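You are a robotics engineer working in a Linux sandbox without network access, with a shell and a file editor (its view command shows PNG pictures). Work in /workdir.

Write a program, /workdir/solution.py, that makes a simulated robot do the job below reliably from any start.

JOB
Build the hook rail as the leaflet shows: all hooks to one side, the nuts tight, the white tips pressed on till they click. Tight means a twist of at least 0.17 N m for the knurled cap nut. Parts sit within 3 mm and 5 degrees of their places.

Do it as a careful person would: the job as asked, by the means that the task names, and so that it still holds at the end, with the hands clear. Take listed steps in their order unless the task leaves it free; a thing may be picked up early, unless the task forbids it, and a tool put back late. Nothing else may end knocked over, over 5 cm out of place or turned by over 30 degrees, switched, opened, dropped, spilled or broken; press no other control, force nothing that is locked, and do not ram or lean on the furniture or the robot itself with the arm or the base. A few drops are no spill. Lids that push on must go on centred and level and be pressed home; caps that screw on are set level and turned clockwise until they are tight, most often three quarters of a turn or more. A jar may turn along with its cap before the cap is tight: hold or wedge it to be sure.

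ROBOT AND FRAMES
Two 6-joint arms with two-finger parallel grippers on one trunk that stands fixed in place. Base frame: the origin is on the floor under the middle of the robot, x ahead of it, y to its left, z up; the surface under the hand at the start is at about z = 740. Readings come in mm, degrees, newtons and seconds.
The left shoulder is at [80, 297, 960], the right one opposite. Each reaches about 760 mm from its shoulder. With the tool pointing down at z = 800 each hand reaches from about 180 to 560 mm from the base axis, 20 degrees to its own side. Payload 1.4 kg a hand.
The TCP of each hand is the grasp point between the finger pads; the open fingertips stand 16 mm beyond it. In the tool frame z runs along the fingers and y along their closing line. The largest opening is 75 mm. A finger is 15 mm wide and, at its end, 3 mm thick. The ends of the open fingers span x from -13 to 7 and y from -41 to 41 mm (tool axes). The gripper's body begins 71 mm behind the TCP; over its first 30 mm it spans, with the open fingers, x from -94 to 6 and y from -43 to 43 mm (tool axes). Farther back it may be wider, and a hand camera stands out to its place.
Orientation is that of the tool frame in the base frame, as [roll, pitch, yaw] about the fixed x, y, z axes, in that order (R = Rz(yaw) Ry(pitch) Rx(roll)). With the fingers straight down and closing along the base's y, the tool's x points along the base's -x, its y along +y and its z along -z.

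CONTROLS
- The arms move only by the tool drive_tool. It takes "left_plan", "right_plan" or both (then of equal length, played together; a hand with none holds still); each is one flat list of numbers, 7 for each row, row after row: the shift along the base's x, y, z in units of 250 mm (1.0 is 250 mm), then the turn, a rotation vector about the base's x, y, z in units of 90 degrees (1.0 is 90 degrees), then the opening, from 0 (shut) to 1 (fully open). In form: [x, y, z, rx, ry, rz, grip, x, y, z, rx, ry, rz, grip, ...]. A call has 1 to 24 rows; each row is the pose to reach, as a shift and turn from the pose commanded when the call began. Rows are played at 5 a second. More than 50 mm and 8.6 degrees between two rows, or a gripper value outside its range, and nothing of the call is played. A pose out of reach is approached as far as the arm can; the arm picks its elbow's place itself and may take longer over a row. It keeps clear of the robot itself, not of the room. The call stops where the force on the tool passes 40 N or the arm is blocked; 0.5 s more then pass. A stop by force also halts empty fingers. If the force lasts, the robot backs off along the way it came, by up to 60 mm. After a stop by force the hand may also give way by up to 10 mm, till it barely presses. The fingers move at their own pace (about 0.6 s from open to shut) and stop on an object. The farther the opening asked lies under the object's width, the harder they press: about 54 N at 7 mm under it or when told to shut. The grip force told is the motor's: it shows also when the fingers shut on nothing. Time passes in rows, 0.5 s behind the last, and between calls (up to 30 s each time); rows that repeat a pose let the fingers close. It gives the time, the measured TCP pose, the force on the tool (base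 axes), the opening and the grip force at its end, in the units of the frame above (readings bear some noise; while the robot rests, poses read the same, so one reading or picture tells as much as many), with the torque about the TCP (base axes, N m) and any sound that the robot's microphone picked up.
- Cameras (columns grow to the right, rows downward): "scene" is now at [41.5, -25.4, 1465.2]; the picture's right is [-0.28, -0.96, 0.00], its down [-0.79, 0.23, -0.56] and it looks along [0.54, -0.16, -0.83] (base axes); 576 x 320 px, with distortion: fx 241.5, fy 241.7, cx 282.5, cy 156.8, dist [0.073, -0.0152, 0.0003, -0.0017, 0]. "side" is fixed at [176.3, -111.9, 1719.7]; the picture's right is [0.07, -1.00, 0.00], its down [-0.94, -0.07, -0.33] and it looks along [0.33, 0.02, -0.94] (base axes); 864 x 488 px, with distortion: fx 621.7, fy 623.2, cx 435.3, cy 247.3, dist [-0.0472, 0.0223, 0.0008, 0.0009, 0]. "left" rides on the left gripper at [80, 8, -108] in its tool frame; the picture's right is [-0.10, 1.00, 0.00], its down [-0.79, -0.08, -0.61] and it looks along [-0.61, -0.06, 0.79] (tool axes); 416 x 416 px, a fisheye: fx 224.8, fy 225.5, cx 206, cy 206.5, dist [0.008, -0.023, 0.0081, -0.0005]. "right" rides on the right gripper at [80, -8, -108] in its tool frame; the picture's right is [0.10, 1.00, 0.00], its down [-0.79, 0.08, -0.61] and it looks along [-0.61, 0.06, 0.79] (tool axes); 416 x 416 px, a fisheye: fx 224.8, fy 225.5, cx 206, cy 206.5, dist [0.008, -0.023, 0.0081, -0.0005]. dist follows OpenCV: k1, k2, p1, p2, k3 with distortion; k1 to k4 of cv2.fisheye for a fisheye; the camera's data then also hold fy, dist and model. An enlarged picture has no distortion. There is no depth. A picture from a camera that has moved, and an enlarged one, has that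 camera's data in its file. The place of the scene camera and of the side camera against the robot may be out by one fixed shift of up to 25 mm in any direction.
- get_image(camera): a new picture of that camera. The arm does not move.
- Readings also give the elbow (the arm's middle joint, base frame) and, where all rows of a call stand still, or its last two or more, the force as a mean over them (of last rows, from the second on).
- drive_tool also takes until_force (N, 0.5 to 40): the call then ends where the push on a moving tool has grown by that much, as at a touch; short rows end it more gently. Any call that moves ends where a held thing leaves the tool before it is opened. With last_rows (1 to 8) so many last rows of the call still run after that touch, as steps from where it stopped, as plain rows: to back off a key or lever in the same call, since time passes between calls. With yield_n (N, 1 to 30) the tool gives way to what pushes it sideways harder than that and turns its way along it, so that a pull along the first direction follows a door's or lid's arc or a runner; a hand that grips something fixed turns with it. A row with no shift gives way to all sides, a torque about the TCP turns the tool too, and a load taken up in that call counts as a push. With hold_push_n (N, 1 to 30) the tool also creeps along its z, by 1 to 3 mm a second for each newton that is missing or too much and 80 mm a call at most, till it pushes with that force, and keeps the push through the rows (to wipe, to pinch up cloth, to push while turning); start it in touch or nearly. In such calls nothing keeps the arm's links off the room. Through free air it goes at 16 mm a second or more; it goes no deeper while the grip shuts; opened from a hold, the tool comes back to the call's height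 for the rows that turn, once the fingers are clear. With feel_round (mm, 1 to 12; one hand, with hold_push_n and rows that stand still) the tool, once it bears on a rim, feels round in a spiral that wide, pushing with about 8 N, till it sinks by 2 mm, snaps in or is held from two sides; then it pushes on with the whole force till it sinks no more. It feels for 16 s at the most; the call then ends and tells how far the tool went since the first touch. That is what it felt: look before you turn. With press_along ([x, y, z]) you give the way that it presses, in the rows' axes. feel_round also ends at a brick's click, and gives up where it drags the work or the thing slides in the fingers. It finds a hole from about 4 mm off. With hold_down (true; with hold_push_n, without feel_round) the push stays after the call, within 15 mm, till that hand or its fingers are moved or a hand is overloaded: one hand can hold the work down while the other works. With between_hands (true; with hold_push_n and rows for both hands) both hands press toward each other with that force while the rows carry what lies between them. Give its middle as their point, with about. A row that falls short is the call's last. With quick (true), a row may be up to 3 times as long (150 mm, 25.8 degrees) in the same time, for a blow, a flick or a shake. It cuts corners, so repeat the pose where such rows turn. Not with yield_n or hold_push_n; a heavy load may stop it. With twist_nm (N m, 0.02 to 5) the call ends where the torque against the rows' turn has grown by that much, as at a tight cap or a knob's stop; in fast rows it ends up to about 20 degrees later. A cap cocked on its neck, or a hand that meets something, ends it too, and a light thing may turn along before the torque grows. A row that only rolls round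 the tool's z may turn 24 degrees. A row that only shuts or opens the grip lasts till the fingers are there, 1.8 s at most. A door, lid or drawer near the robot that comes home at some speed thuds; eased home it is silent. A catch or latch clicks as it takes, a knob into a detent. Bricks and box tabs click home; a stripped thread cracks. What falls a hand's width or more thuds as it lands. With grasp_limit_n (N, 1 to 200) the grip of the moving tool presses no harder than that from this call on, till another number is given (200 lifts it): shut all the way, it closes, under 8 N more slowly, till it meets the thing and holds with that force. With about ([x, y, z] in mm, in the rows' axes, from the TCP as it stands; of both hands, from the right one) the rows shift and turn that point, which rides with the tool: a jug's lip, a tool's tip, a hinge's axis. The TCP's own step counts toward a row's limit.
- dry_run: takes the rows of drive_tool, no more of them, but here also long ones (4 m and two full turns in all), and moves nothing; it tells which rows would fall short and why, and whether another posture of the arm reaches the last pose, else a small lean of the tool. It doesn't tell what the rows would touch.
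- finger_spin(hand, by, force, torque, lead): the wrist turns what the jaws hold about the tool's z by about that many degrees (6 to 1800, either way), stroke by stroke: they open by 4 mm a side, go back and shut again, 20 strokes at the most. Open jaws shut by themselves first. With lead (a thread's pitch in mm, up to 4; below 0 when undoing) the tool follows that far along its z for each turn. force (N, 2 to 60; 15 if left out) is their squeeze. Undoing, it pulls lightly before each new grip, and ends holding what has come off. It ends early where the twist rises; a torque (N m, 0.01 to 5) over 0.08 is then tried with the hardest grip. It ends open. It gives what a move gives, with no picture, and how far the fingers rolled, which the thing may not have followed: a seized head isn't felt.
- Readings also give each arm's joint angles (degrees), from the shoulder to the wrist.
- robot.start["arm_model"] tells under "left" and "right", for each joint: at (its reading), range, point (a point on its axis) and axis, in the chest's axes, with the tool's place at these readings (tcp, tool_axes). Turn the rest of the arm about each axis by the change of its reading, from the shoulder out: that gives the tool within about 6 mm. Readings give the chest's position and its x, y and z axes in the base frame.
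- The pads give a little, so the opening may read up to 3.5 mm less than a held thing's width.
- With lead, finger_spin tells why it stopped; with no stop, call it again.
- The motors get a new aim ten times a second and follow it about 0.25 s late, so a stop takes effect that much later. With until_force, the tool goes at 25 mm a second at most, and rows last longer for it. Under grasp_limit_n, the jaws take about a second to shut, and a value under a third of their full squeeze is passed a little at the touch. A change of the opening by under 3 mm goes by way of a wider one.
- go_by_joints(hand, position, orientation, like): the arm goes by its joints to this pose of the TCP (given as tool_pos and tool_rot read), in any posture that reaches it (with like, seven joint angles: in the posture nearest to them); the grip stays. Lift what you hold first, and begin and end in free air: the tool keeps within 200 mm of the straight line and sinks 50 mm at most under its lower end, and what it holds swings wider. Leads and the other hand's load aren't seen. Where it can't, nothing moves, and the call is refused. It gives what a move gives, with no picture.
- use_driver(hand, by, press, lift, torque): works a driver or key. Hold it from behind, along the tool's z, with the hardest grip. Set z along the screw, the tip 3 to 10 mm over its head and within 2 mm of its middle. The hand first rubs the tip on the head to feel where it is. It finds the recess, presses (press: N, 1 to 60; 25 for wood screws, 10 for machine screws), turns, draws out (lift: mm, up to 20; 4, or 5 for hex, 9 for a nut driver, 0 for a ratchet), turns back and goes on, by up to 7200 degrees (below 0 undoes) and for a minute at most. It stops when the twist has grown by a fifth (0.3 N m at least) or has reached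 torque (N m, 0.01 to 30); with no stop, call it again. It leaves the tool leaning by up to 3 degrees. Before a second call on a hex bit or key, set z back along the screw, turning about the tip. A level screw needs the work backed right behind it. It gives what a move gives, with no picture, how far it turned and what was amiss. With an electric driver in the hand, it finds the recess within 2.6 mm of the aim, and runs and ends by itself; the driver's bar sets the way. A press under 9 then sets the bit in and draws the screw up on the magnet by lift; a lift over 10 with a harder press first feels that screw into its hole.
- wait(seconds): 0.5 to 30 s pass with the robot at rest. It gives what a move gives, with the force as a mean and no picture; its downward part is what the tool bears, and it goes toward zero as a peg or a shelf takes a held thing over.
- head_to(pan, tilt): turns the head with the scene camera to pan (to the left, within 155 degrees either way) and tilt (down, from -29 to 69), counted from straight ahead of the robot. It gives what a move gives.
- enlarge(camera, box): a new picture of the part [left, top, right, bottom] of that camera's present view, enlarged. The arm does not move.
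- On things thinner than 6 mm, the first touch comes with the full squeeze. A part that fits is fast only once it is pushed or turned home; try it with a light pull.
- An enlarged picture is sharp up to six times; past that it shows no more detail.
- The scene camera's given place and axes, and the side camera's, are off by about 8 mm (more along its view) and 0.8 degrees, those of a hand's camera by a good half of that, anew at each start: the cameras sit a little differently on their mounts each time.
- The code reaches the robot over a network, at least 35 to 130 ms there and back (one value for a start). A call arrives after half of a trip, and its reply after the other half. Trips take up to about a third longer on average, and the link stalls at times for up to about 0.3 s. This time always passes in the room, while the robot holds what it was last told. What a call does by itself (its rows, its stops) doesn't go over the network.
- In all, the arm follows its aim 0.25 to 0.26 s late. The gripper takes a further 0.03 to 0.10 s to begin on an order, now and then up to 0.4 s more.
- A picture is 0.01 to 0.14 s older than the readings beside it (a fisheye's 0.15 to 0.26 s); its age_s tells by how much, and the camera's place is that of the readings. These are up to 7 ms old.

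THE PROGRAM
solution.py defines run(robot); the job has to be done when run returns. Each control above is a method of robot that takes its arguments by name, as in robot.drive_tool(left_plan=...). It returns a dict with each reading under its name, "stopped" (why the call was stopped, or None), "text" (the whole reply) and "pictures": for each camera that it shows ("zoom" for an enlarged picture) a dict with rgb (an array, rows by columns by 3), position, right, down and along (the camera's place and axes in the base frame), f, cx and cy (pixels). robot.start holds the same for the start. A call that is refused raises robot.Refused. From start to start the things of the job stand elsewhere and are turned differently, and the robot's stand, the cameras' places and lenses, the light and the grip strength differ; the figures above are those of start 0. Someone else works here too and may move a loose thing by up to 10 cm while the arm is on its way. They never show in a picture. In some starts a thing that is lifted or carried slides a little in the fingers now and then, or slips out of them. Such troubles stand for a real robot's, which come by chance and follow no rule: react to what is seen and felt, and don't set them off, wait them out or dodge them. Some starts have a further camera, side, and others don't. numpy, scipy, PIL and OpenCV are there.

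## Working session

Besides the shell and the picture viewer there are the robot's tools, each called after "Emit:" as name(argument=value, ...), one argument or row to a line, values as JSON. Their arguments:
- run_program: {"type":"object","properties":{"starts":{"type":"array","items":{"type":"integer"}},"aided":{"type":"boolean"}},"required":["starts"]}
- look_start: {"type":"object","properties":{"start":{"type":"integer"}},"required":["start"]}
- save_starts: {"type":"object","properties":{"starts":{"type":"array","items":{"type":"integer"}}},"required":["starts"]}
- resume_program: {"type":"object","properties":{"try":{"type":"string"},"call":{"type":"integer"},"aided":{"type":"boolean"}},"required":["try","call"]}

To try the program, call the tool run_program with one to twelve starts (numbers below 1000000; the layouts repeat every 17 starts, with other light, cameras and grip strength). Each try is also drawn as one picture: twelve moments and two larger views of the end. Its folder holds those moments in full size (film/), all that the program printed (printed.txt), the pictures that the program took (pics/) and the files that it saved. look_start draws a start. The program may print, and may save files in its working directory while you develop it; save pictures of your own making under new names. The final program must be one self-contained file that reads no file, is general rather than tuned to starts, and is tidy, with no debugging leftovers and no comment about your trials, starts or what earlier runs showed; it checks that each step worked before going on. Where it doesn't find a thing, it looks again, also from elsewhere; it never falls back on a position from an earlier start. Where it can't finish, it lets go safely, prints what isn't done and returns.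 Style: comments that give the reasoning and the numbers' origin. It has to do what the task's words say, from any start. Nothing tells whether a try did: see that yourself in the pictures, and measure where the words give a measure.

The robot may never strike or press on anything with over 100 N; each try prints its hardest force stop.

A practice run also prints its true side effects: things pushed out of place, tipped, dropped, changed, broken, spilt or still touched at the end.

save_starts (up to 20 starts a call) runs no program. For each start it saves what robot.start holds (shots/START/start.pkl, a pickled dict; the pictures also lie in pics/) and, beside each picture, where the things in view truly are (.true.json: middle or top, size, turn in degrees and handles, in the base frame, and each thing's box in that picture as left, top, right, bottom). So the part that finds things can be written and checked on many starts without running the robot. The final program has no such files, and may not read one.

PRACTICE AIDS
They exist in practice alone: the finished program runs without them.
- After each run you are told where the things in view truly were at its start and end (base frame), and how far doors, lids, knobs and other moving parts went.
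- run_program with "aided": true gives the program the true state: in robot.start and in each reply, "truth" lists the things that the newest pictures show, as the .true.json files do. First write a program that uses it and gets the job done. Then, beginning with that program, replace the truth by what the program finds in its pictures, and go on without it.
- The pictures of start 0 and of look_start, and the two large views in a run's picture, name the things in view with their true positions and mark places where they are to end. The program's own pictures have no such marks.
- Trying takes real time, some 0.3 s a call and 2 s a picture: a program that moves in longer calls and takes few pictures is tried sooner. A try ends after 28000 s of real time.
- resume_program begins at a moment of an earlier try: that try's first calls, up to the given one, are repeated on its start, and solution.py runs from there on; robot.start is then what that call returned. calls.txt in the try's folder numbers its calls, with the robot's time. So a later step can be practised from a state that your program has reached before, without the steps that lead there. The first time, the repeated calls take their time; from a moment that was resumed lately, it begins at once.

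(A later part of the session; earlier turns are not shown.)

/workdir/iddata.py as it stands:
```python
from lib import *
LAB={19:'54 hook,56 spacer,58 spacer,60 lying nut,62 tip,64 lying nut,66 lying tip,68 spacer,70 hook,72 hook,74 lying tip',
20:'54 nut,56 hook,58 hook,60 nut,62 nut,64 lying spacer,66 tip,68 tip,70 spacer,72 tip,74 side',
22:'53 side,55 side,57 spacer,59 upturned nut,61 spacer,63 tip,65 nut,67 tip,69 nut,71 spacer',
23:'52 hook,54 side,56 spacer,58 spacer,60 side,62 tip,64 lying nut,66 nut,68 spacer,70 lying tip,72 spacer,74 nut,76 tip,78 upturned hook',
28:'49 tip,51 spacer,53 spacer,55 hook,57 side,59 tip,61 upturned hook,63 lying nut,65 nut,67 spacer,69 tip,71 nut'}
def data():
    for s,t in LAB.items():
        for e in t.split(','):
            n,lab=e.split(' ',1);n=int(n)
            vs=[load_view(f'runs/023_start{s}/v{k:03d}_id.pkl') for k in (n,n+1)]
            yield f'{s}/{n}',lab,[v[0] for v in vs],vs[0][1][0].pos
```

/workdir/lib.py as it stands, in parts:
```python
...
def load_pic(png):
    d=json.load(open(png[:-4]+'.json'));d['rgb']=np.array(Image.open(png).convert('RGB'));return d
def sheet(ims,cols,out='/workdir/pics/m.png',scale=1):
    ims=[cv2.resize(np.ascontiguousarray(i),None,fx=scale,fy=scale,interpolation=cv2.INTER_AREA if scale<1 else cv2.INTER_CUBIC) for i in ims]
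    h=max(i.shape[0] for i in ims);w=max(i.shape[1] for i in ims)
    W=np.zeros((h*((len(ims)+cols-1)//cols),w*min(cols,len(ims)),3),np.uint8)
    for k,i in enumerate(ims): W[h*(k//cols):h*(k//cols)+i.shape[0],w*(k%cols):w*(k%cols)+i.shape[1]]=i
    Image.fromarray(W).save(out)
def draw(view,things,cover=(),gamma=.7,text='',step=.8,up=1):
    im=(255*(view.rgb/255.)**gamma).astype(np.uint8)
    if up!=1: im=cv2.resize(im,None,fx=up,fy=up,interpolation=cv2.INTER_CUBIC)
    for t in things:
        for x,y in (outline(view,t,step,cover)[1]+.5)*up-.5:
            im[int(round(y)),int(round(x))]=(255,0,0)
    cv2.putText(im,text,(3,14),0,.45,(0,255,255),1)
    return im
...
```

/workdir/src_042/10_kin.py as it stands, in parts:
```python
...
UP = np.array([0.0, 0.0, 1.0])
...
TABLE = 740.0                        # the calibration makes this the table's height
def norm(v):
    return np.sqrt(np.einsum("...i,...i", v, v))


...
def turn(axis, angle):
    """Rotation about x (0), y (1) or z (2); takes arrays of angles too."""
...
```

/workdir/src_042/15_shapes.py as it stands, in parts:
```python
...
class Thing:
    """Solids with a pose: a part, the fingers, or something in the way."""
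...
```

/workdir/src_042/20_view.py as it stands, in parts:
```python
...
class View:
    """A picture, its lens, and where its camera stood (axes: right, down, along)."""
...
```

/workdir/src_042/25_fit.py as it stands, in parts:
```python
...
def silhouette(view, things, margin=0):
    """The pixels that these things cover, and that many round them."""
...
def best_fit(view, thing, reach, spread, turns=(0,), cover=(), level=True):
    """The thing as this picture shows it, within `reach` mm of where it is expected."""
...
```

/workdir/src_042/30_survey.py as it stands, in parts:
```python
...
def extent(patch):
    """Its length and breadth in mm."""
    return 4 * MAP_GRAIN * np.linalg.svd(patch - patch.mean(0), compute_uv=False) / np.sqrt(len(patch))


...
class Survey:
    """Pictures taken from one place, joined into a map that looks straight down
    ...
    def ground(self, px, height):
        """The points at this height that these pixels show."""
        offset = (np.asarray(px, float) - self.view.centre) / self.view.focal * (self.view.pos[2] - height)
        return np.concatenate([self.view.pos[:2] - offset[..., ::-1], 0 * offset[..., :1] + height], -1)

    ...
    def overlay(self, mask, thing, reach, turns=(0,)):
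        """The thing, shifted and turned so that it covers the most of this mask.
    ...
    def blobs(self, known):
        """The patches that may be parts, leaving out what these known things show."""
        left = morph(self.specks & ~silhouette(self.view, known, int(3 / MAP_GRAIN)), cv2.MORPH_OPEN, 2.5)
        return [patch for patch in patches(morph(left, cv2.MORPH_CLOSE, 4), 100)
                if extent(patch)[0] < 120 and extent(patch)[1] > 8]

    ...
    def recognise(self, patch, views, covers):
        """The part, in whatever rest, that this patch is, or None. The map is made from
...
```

View /workdir/pics/m.png

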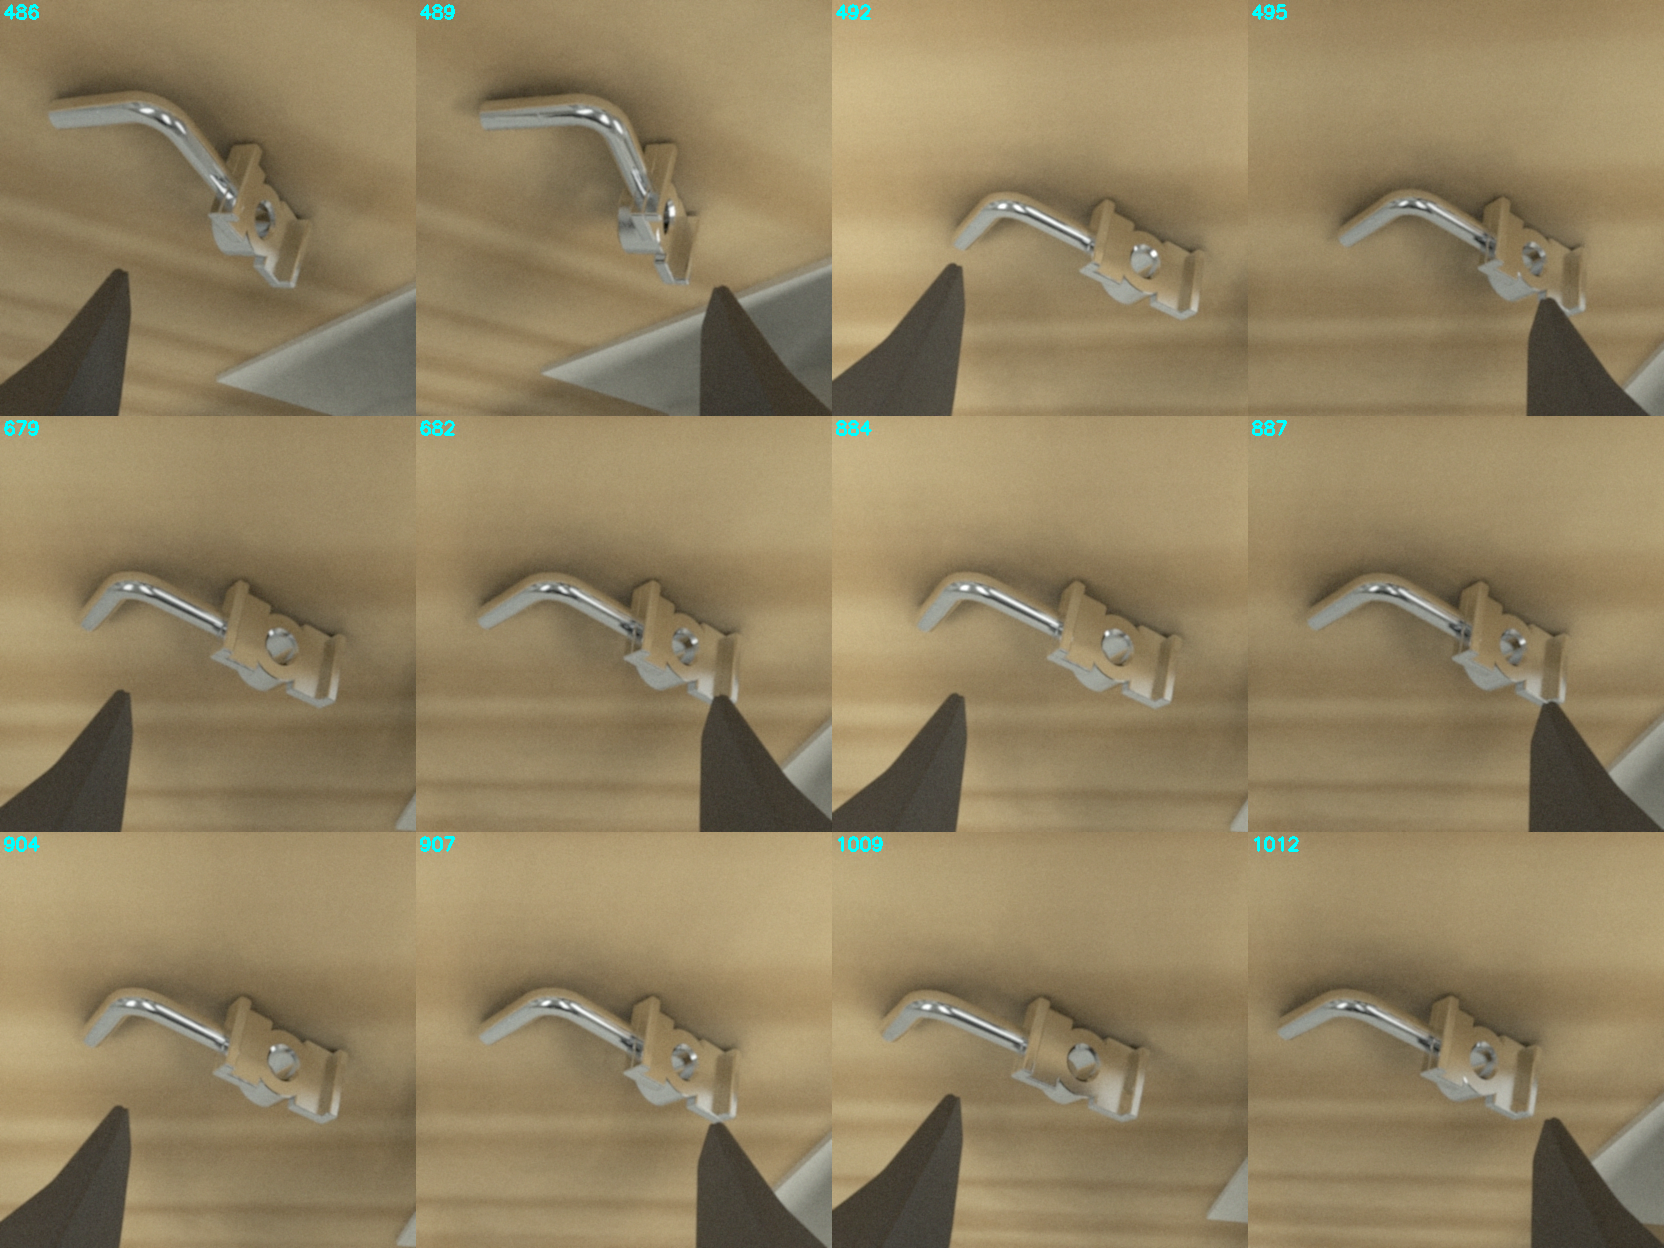

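```bash
cd /workdir && export OMP_NUM_THREADS=1 && cat > v162.py <<'E'
from lib import *
import lib,time
d='runs/042_start162/pics/'
ims=[]
lib.log=lambda *a:print(*[round(x,2) if isinstance(x,float) else x for x in a]) if 'hook' in str(a[1]) else None
for a,b in eval(sys.argv[1]):
    views=[View(load_pic(d+'%d_zoom.png'%n)) for n in (a,b)]
    v=views[0];r=v.axes[:,2];p=v.pos+r*(750-v.pos[2])/r[2]
    scene=Survey(views[:1],p[:2]-130,p[:2]+130)
    pt=scene.blobs([]);print(a,p.round(),[(scene.ground(q.mean(0),750).round(),len(q),extent(q).round()) for q in pt])
    near=[q for q in pt if norm((scene.ground(q,750)-p)[:,:2]).min()<25]
    t=time.time()
    part=near and scene.recognise(max(near,key=len),views,[[],[]]);print('->',part and (part.kind,part.pos.round(),part.yaw),time.time()-t)
    m=np.clip(scene.view.rgb,0,255).astype(np.uint8).copy()
    for q in pt: m[q[:,1],q[:,0],2]=255
    ims+=[cv2.resize(m,(416,416))]+[draw(v,[part] if part else []) for v in views]
sheet(ims,3,out=sys.argv[2])
E
(timeout 100 python3 v162.py "[(486,489),(492,495)]" pics/m.png > a.txt 2>&1 &  timeout 100 python3 v162.py "[(679,682),(1009,1012)]" pics/m2.png > b.txt 2>&1; wait); cat a.txt b.txt; cat tid.py | head -40
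```

```text
486 [ 769. -301.  750.] [(array([ 830., -379.,  750.]), 2908, array([107.,  20.]))]
-> [] 5.245208740234375e-06
492 [ 725. -381.  750.] [(array([ 704., -455.,  750.]), 1398, array([51., 21.])), (array([ 689., -379.,  750.]), 928, array([59., 15.])), (array([ 669., -378.,  750.]), 289, array([17., 11.])), (array([ 654., -415.,  750.]), 989, array([56., 26.]))]
-> [] 2.384185791015625e-06
679 [ 764. -373.  750.] [(array([ 859., -470.,  750.]), 228, array([14., 11.])), (array([ 771., -467.,  750.]), 5195, array([113.,  32.])), (array([ 691., -381.,  750.]), 1098, array([59., 17.])), (array([ 669., -381.,  750.]), 286, array([17., 11.])), (array([ 654., -417.,  750.]), 1012, array([55., 26.]))]
-> [] 7.3909759521484375e-06
1009 [ 780. -363.  750.] [(array([ 784., -458.,  750.]), 3904, array([116.,  25.])), (array([ 700., -380.,  750.]), 1762, array([55., 33.])), (array([ 673., -381.,  750.]), 272, array([16., 11.])), (array([ 660., -418.,  750.]), 1160, array([55., 26.]))]
-> [] 3.337860107421875e-06
from iddata import *
import lib,time
from multiprocessing import Pool
def job(e):
    name,lab,views,mid=e;t0=time.time();L=[]
    lib.log=lambda *a:L.append(a[1:])
    covers=[[Thing('fingers',*v.tool,fingers(75,80))] for v in views]
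    S=Survey(views[:1]);found=[];txt=''
    for k in range(3):
        B=[p for p in S.blobs(covers[0]+found) if norm(S.ground(p,TABLE+10)-mid-10*UP).min()<18]
        if not B: break
        L.clear();r=S.recognise(max(B,key=len),views,covers)
        txt+=' >> %s: '%(r and r.kind)+' | '.join('%s %.2f %.2f'%l[:3] for l in sorted(L,key=lambda l:-l[1]*l[2])[:3])
        if not r: break
        found.append(r)
    ok=found and (found[0].kind==lab or lab=='side' and 'lying hook' in found[0].kind)
    return '%s %s %s%s %.0fs'%('ok ' if ok else 'BAD',name,lab,txt,time.time()-t0),draw(views[1],found,text=name)
if __name__=='__main__':
    D=[e for e in data() if len(sys.argv)<2 or e[0] in sys.argv or e[1] in sys.argv]
    R=Pool(2).map(job,D,1)
    for r in R: print(r[0])
    sheet([r[1] for r,e in zip(R,D) if e[1] not in('spacer','tip','nut')][:24],6,scale=.65)
```

View /workdir/pics/m.png

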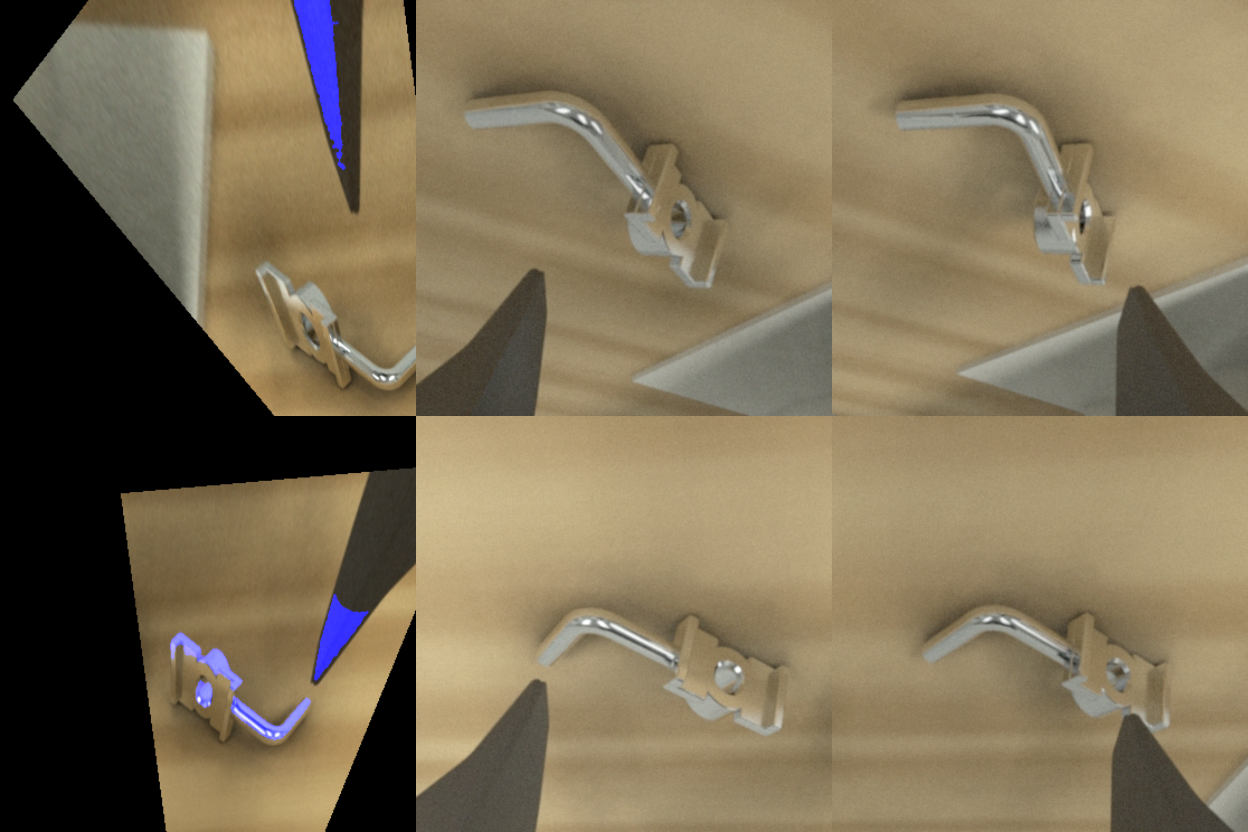

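```bash
cd /workdir && export OMP_NUM_THREADS=1 && cat > v162.py <<'E'
from lib import *
import lib,time
d='runs/042_start162/pics/'
ims=[]
lib.log=lambda *a:print(*[round(x,2) if isinstance(x,float) else x for x in a]) if 'hook' in str(a[1]) else None
for a,b in eval(sys.argv[1]):
    views=[View(load_pic(d+'%d_zoom.png'%n)) for n in (a,b)]
    v=views[0];r=v.axes@np.r_[(np.array([230,215])-v.centre)/v.focal,1];p=v.pos+r*(750-v.pos[2])/r[2]
    scene=Survey(views[:1],p[:2]-130,p[:2]+130)
    pt=scene.blobs([])
    near=[q for q in pt if norm((scene.ground(q,750)-p)[:,:2]).min()<25];print(a,p.round(),[(scene.ground(q.mean(0),750).round(),len(q),extent(q).round()) for q in near])
    for patch in (max(near,key=len),np.concatenate(near)):
        t=time.time()
        part=near and scene.recognise(patch,views,[[],[]]);print('->',part and (part.kind,part.pos.round(),part.yaw),time.time()-t)
    m=np.clip(scene.view.rgb,0,255).astype(np.uint8).copy()
    for q in near: m[q[:,1],q[:,0],2]=255
    ims+=[cv2.resize(m,(416,416))]+[draw(v,[part] if part else []) for v in views]
sheet(ims,3,out=sys.argv[2])
E
(timeout 100 python3 v162.py "[(486,489),(492,495)]" pics/m.png > a.txt 2>&1 &  timeout 100 python3 v162.py "[(679,682),(1009,1012)]" pics/m2.png > b.txt 2>&1; wait); cat a.txt b.txt; sed -n 1,200p src/25_fit.py
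```

```text
486 [ 680. -381.  750.] []
Traceback (most recent call last):
  File "/workdir/v162.py", line 12, in <module>
    for patch in (max(near,key=len),np.concatenate(near)):
                  ~~~^^^^^^^^^^^^^^
ValueError: max() iterable argument is empty
679 [ 664. -396.  750.] [(array([ 691., -381.,  750.]), 1106, array([59., 18.])), (array([ 669., -380.,  750.]), 287, array([17., 11.])), (array([ 654., -417.,  750.]), 1022, array([55., 26.]))]
     left-lying hook 0.11 0.99 1.04
     left-lying hook 0.13 1.0 1.08
     right-lying hook 0.15 1.0 1.09
     right-lying hook 0.12 1.0 1.06
     upturned hook 0.15 1.0 1.03
     upturned hook 0.16 1.0 1.07
-> None 8.045517683029175
     hook 0.14 0.62 1.07
     hook 0.18 0.71 1.09
     left-lying hook 0.26 0.92 1.13
     right-lying hook 0.18 0.77 1.12
     right-lying hook 0.15 0.73 1.11
     upturned hook 0.16 0.77 1.03
     upturned hook 0.15 0.6 1.07
-> ('left-lying hook', array([ 673., -384.,  739.]), np.float64(-42.34451958456413)) 7.52952766418457
1009 [ 669. -387.  750.] [(array([ 700., -380.,  750.]), 1778, array([55., 33.])), (array([ 673., -381.,  750.]), 277, array([17., 11.])), (array([ 660., -418.,  750.]), 1160, array([55., 26.]))]
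     hook 0.12 0.99 1.05
     right-lying hook 0.16 1.0 1.09
     upturned hook 0.15 0.97 1.1
     upturned hook 0.19 0.93 1.12
-> None 7.007158041000366
     hook 0.17 0.63 1.09
     left-lying hook 0.14 0.67 1.06
     left-lying hook 0.24 0.91 1.14
     right-lying hook 0.16 0.81 1.11
     right-lying hook 0.15 0.75 1.08
     upturned hook 0.15 0.72 1.03
     upturned hook 0.19 0.55 1.12
-> None 7.735382080078125


# ---------------------------------------------------------------- fitting a shape to a picture

DIRECTIONS = 12          # edge directions told apart in the coarse search
CLEAR_EDGE = 0.12        # a step of this share of the brightness counts as a full edge
DARK = 25.0              # added to the brightness, so that grain in black doesn't count


def outline(view, thing, step, cover):
    """The thing's edge points within the picture, their pixels and unit normals."""
    points, ways = thing.edges(view.pos, step, cover)
    px = view.pixels(points)
    along = unit(view.pixels(points + 0.05 * ways) - px)
    inside = view.shows(px, 3)
    return points[inside], px[inside], (along[:, ::-1] * [1, -1])[inside]


def silhouette(view, things, margin=0):
    """The pixels that these things cover, and that many round them."""
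    mask = np.zeros(view.size[::-1], np.uint8)
    for thing in things:
        for solid in thing.solids:
            points = thing.world(solid.points)
            px = view.pixels(points[(points - view.pos) @ view.axes[:, 2] > 20])
            if len(px):
                cv2.fillConvexPoly(mask, cv2.convexHull(np.round(px).astype(np.int32)), 1)
    return cv2.dilate(mask, cv2.getStructuringElement(cv2.MORPH_ELLIPSE, (2 * margin + 1,) * 2)) > 0


def motion(view, thing, points):
    """Pixels that these points move for each mm of shift and degree of turn of the thing."""
    moves = [np.broadcast_to(e, points.shape) for e in np.eye(3)]
    moves += [np.radians(np.cross(e, points - thing.pos)) for e in np.eye(3)]
    px = view.pixels(points)
    return np.stack([(view.pixels(points + 0.01 * m) - px) / 0.01 for m in moves], -1)


def edge_maps(view, shrink):
    """For each direction, how clearly an edge runs that way near each pixel (0 to 1)."""
    image = cv2.GaussianBlur(view.rgb.astype(np.float32), (0, 0), 0.4 + 0.6 * shrink)
    small = cv2.warpAffine(np.log(image + DARK), np.diag([1 / shrink] * 3)[:2], tuple((view.size / shrink).astype(int)))
    dy, dx = np.gradient(small, axis=(0, 1))
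    xx, yy, xy = (dx * dx).mean(2), (dy * dy).mean(2), (dx * dy).mean(2)
    maps = []
    for a in np.arange(DIRECTIONS) * 2 * np.pi / DIRECTIONS:
        across = np.sqrt(np.maximum((xx - yy) * np.cos(a) + 2 * xy * np.sin(a), 0))
        maps.append(3 * across / (3 * across + CLEAR_EDGE))
    return np.array(maps, np.float32)


def candidates(view, thing, reach, turns=(0,), grain=0.7, step=1.5, cover=(), level=True):
    """Slide the outline over the picture, up to `reach` mm and at each of these turns, and
    give the three places where it meets the most edges. With `level` the thing keeps its height."""
    middle = thing.edges(view.pos, 4 * step)[0].mean(0)
    rates = motion(view, thing, middle)[:, :3] * [1, 1, 0 if level else 1]
    scale = np.linalg.norm(rates, 2)
    shrink = max(1.0, grain * scale)
    half = int(np.ceil(reach * scale / shrink))
    maps = np.pad(edge_maps(view, shrink), ((0, 0), (half, half + 2), (half, half + 2)))
    grid = np.stack(np.meshgrid(*[np.arange(-half, half + 1)] * 2), -1) * shrink
    shifts = grid @ np.linalg.pinv(rates).T
    # Of two equal matches the nearer one is the likelier.
    favour = np.where(norm(shifts) <= reach, 1 - 0.1 * (norm(shifts) / reach) ** 2, 0)
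    scores = np.zeros((len(turns),) + favour.shape, np.float32)
    for angle, total in zip(turns, scores):
        _, px, normals = outline(view, thing.at(thing.pos, turn(2, angle) @ thing.axes), step, cover)
        kinds = np.round(heading(normals) / 180 * DIRECTIONS).astype(int) % DIRECTIONS
        for kind, (x, y) in zip(kinds, np.round(px / shrink).astype(int)):
            total += maps[kind, y:y + 2 * half + 1, x:x + 2 * half + 1]
        total *= favour / max(len(px), 1)
    found = []
    while not found or len(found) < 3 and scores.max() > 0.75 * found[0].match:
        best = np.unravel_index(scores.argmax(), scores.shape)
        shift = shifts[best[1:]] * (scores[best] > 0)
        found.append(thing.at(thing.pos + shift, turn(2, turns[best[0]]) @ thing.axes))
        found[-1].match = scores[best]
        scores[:, norm(shifts - shift) < 3 * grain] = 0
    return found


def search(*arguments, **options):
    return candidates(*arguments, **options)[0]


def find_edges(image, px, normals, reach):
    """Across each outline point, the offset in pixels of the best edge and its clearness."""
    offsets = np.arange(-np.ceil(reach) - 2, np.ceil(reach) + 2.1, 0.5)
    profile = 0
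    for aside in (-2, 0, 2):
        at = px[:, None] + normals[:, None] * offsets[:, None] + aside * (normals[:, ::-1] * [1, -1])[:, None]
        profile += cv2.remap(image, at.astype(np.float32), None, cv2.INTER_LINEAR, borderMode=cv2.BORDER_REPLICATE) / 3
    steps = norm(profile[:, 4:] - profile[:, :-4]) / (norm(profile).mean(1, keepdims=True) + np.sqrt(3) * DARK)
    before, here, after = steps[:, :-2], steps[:, 1:-1], steps[:, 2:]
    clear = np.where((here >= before) & (here > after), 2 * here / (2 * here + CLEAR_EDGE), 0)
    exact = offsets[3:-3] + 0.25 * (before - after) / np.minimum(before - 2 * here + after, -1e-9)
    pick = np.arange(len(px)), (clear * np.exp(-0.5 * (offsets[3:-3] / reach) ** 2 * 2)).argmax(1)
    return np.clip(exact[pick], -2 * reach, 2 * reach), clear[pick]


def refine(views, thing, spread, step=0.8, cover=(), prior=None):
    """Draw the outline onto the nearest edges. `spread` is how far the pose may differ
    from the prior one: three shifts and three turns. The result's `match` is the share
    of its outline that lies on a clear edge."""
    prior = prior or thing
    spread = np.array(spread, float) + 1e-4
    images = [cv2.GaussianBlur(view.rgb.astype(np.float32), (0, 0), 1.0) for view in views]
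    for reach_mm, least in ((1.0, 3), (0.7, 2.5), (0.5, 2), (0.4, 1.5), (0.3, 1.5), (0.3, 1.5)):
        found = [np.zeros((0, 9))]
        for view, image in zip(views, images):
            points, px, normals = outline(view, thing, step, cover)
            if len(points):
                rates = np.einsum("ni,nij->nj", normals, motion(view, thing, points))
                reach = max(reach_mm * norm(rates[:, :3]).mean(), least)
                found.append(np.c_[(*find_edges(image, px, normals, reach), np.full(len(px), reach), rates)])
        found = np.concatenate(found)
        if len(found) < 10:
            return thing.at(thing.pos)
        (offsets, clear, reach), rates = found[:, :3].T, found[:, 3:]
        drift = np.r_[thing.pos - prior.pos, to_rotvec(thing.axes @ prior.axes.T)]
        change = np.zeros(6)
        for _ in range(4):
            misses = (offsets - rates @ change) / reach
            # Neighbouring points err alike, so the outline counts as 50 readings to a pixel.
            weights = clear ** 2 / (1 + (2 * misses) ** 2) ** 2 * 50 / len(found)
            change = np.linalg.solve((rates.T * weights) @ rates + np.diag(spread ** -2.0),
                                     (rates.T * weights) @ offsets - drift / spread ** 2)
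        thing = thing.at(thing.pos + change[:3], from_rotvec(change[3:]) @ thing.axes)
    thing.match = np.mean((clear > 0.35) & (np.abs(misses) < 0.7))
    return thing


def best_fit(view, thing, reach, spread, turns=(0,), cover=(), level=True):
    """The thing as this picture shows it, within `reach` mm of where it is expected."""
    fits = [refine([view], rough, spread, cover=cover, prior=rough if reach > 8 else thing)
            for rough in candidates(view, thing, reach, turns, grain=0.5, cover=cover, level=level)]
    found = max(fits, key=lambda fit: fit.match)
    found.view = view
    return found


def sight_line(found):
    """From the camera to the middle of what it saw of a thing. A fit gets this
    direction right even where reflections make it miss the distance by 5 mm."""
    return unit(found.edges(found.view.pos, 3.0)[0].mean(0) - found.view.pos)


def raised(found, rise):
    """The pose that looks the same in its picture but lies that much higher."""
    ray = sight_line(found)
    return found.at(found.pos + ray * rise / ray[2])


def crossing(fits, height):
    """Where the lines of sight of several fits meet, at about this height. The doubts are
    0.4 mm across a line (gear play), 4 mm along it, and 1.5 mm in the height."""
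    weight = np.outer(UP, UP) / 1.5 ** 2
    total = weight @ UP * height
    for found in fits:
        ray = sight_line(found)
        own = np.eye(3) / 0.4 ** 2 + np.outer(ray, ray) * (1 / 4 ** 2 - 1 / 0.4 ** 2)
        weight, total = weight + own, total + own @ found.pos
    return fits[-1].at(np.linalg.solve(weight, total))
```

View /workdir/pics/m.png

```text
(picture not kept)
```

```bash
cd /workdir && export OMP_NUM_THREADS=1 && cat > v162b.py <<'E'
from lib import *
import lib,time
d='runs/042_start162/pics/'
ims=[]
for a,b in eval(sys.argv[1]):
    views=[View(load_pic(d+'%d_zoom.png'%n)) for n in (a,b)]
    v=views[0];r=v.axes@np.r_[(np.array([230,215])-v.centre)/v.focal,1];p=v.pos+r*(750-v.pos[2])/r[2]
    scene=Survey(views[:1],p[:2]-130,p[:2]+130)
    pt=scene.blobs([])
    near=[q for q in pt if norm((scene.ground(q,750)-p)[:,:2]).min()<25];print(a,p.round(),len(near))
    if not near: continue
    patch=np.concatenate(near)
    mask=np.zeros(scene.grey.shape,bool);mask[patch[:,1],patch[:,0]]=True
    g=Thing('left-lying hook',scene.ground(patch.mean(0),TABLE+12)-12*UP,turn(2,180))
    g=scene.overlay(mask,g,35,range(0,180,6))
    sp=np.array([2,2,1.5,0,0,4])
    for reach,turns,s in ((4,range(-6,7,2),sp),(9,range(-14,15,2),sp),(9,range(-14,15,2),np.array([3,3,8,3,3,4]))):
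        f=best_fit(views[0],g,reach,s,turns);f2=best_fit(views[1],f,3,s/2)
        print('  ',g.pos.round(),round(g.yaw),'->',f.pos.round(),round(f.yaw),round(f.match,2),round(f2.match,2),silhouette(scene.view,[f],2)[mask].mean().round(2))
        ims+=[draw(views[0],[f],text='%.2f'%f.match)]
    ims+=[draw(views[1],[f2],text='%.2f'%f2.match)]
sheet(ims,4,out=sys.argv[2])
E
timeout 100 python3 v162b.py "[(492,495),(679,682),(1009,1012)]" pics/m.png
```

```text
492 [ 648. -403.  750.] 2
   [ 673. -381.  740.] -42 -> [ 673. -380.  740.] -41 0.33 0.18 0.95
   [ 673. -381.  740.] -42 -> [ 668. -381.  740.] -37 0.39 0.24 0.91
   [ 673. -381.  740.] -42 -> [ 667. -381.  741.] -38 0.39 0.25 0.91
679 [ 664. -396.  750.] 3
   [ 674. -384.  740.] -42 -> [ 673. -384.  739.] -43 0.32 0.2 0.92
   [ 674. -384.  740.] -42 -> [ 669. -382.  740.] -41 0.33 0.22 0.81
   [ 674. -384.  740.] -42 -> [ 669. -382.  740.] -41 0.35 0.3 0.8
1009 [ 669. -387.  750.] 3
   [ 680. -385.  740.] -42 -> [ 680. -384.  740.] -43 0.3 0.17 0.91
   [ 680. -385.  740.] -42 -> [ 675. -383.  740.] -41 0.35 0.22 0.77
   [ 680. -385.  740.] -42 -> [ 675. -384.  740.] -42 0.35 0.24 0.77
```

View /workdir/pics/m.png

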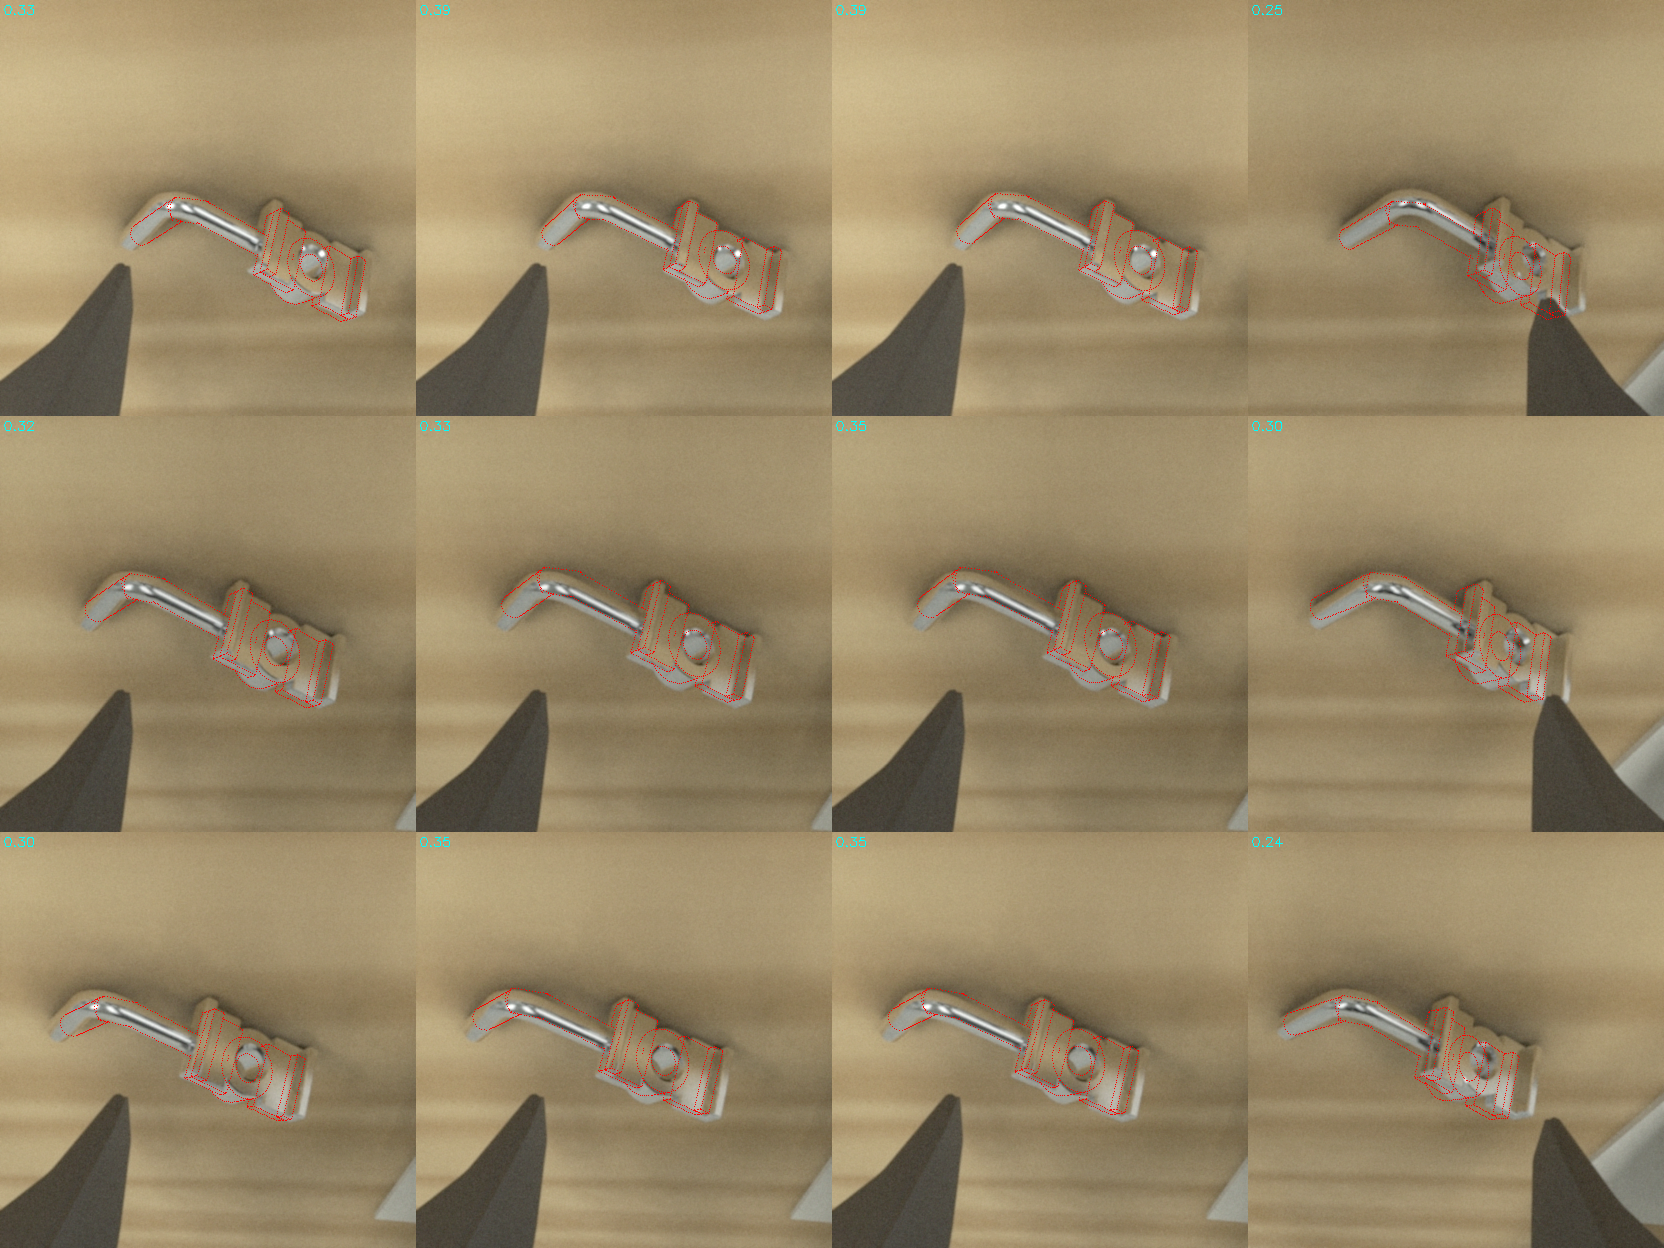

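```bash
cd /workdir && cmp solution.py runs/042_start163/solution.py && cmp solution.py solution_042.py && echo identical; python3 -m py_compile solution.py && sed -n 1,32p solution.py; grep -n "print(" solution.py; grep -nE "\bopen\(|pickle|np\.load|imread|truth" solution.py; grep -c "slipped" runs/042_start*/printed.txt
```

```text
identical
"""Builds the hook rail: four spacers, the bar, four hooks, four cap nuts and four white tips, in that order.

The head camera maps the table. The arms' readings are some degrees off, so each arm is first calibrated
by looks at the plate's studs and by touching the table. Every part is then found by fitting its outline
to the hand camera's picture, looked at again in the fingers, lined up over its stud and lowered by feel.
A step that fails its check raises Setback: the hands get clear, the table is mapped anew, a fallen or
moved part is looked for, and the step is tried again.
"""
import collections
import contextlib
import copy
import functools
import itertools

import cv2
import numpy as np
from scipy.optimize import least_squares
from scipy.spatial import ConvexHull
from scipy.spatial.transform import Rotation


# ---------------------------------------------------------------- geometry
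# All lengths are in mm, all angles in degrees.

UP = np.array([0.0, 0.0, 1.0])
DOWN = np.diag([-1.0, 1.0, -1.0])    # tool axes: fingers down, camera toward the robot
TABLE = 740.0                        # the calibration makes this the table's height


def norm(v):
    return np.sqrt(np.einsum("...i,...i", v, v))

2261:                print("Looking again, because %s." % trouble)
2300:        print("The hook rail is built.")
2302:        print("Not done, because %s. The rail still lacks: %s." % (trouble, job.lacking()))
runs/042_start154/printed.txt:0
runs/042_start155/printed.txt:0
runs/042_start156/printed.txt:3
runs/042_start157/printed.txt:1
runs/042_start158/printed.txt:0
runs/042_start159/printed.txt:1
runs/042_start160/printed.txt:0
runs/042_start161/printed.txt:1
runs/042_start162/printed.txt:1
runs/042_start163/printed.txt:0
```

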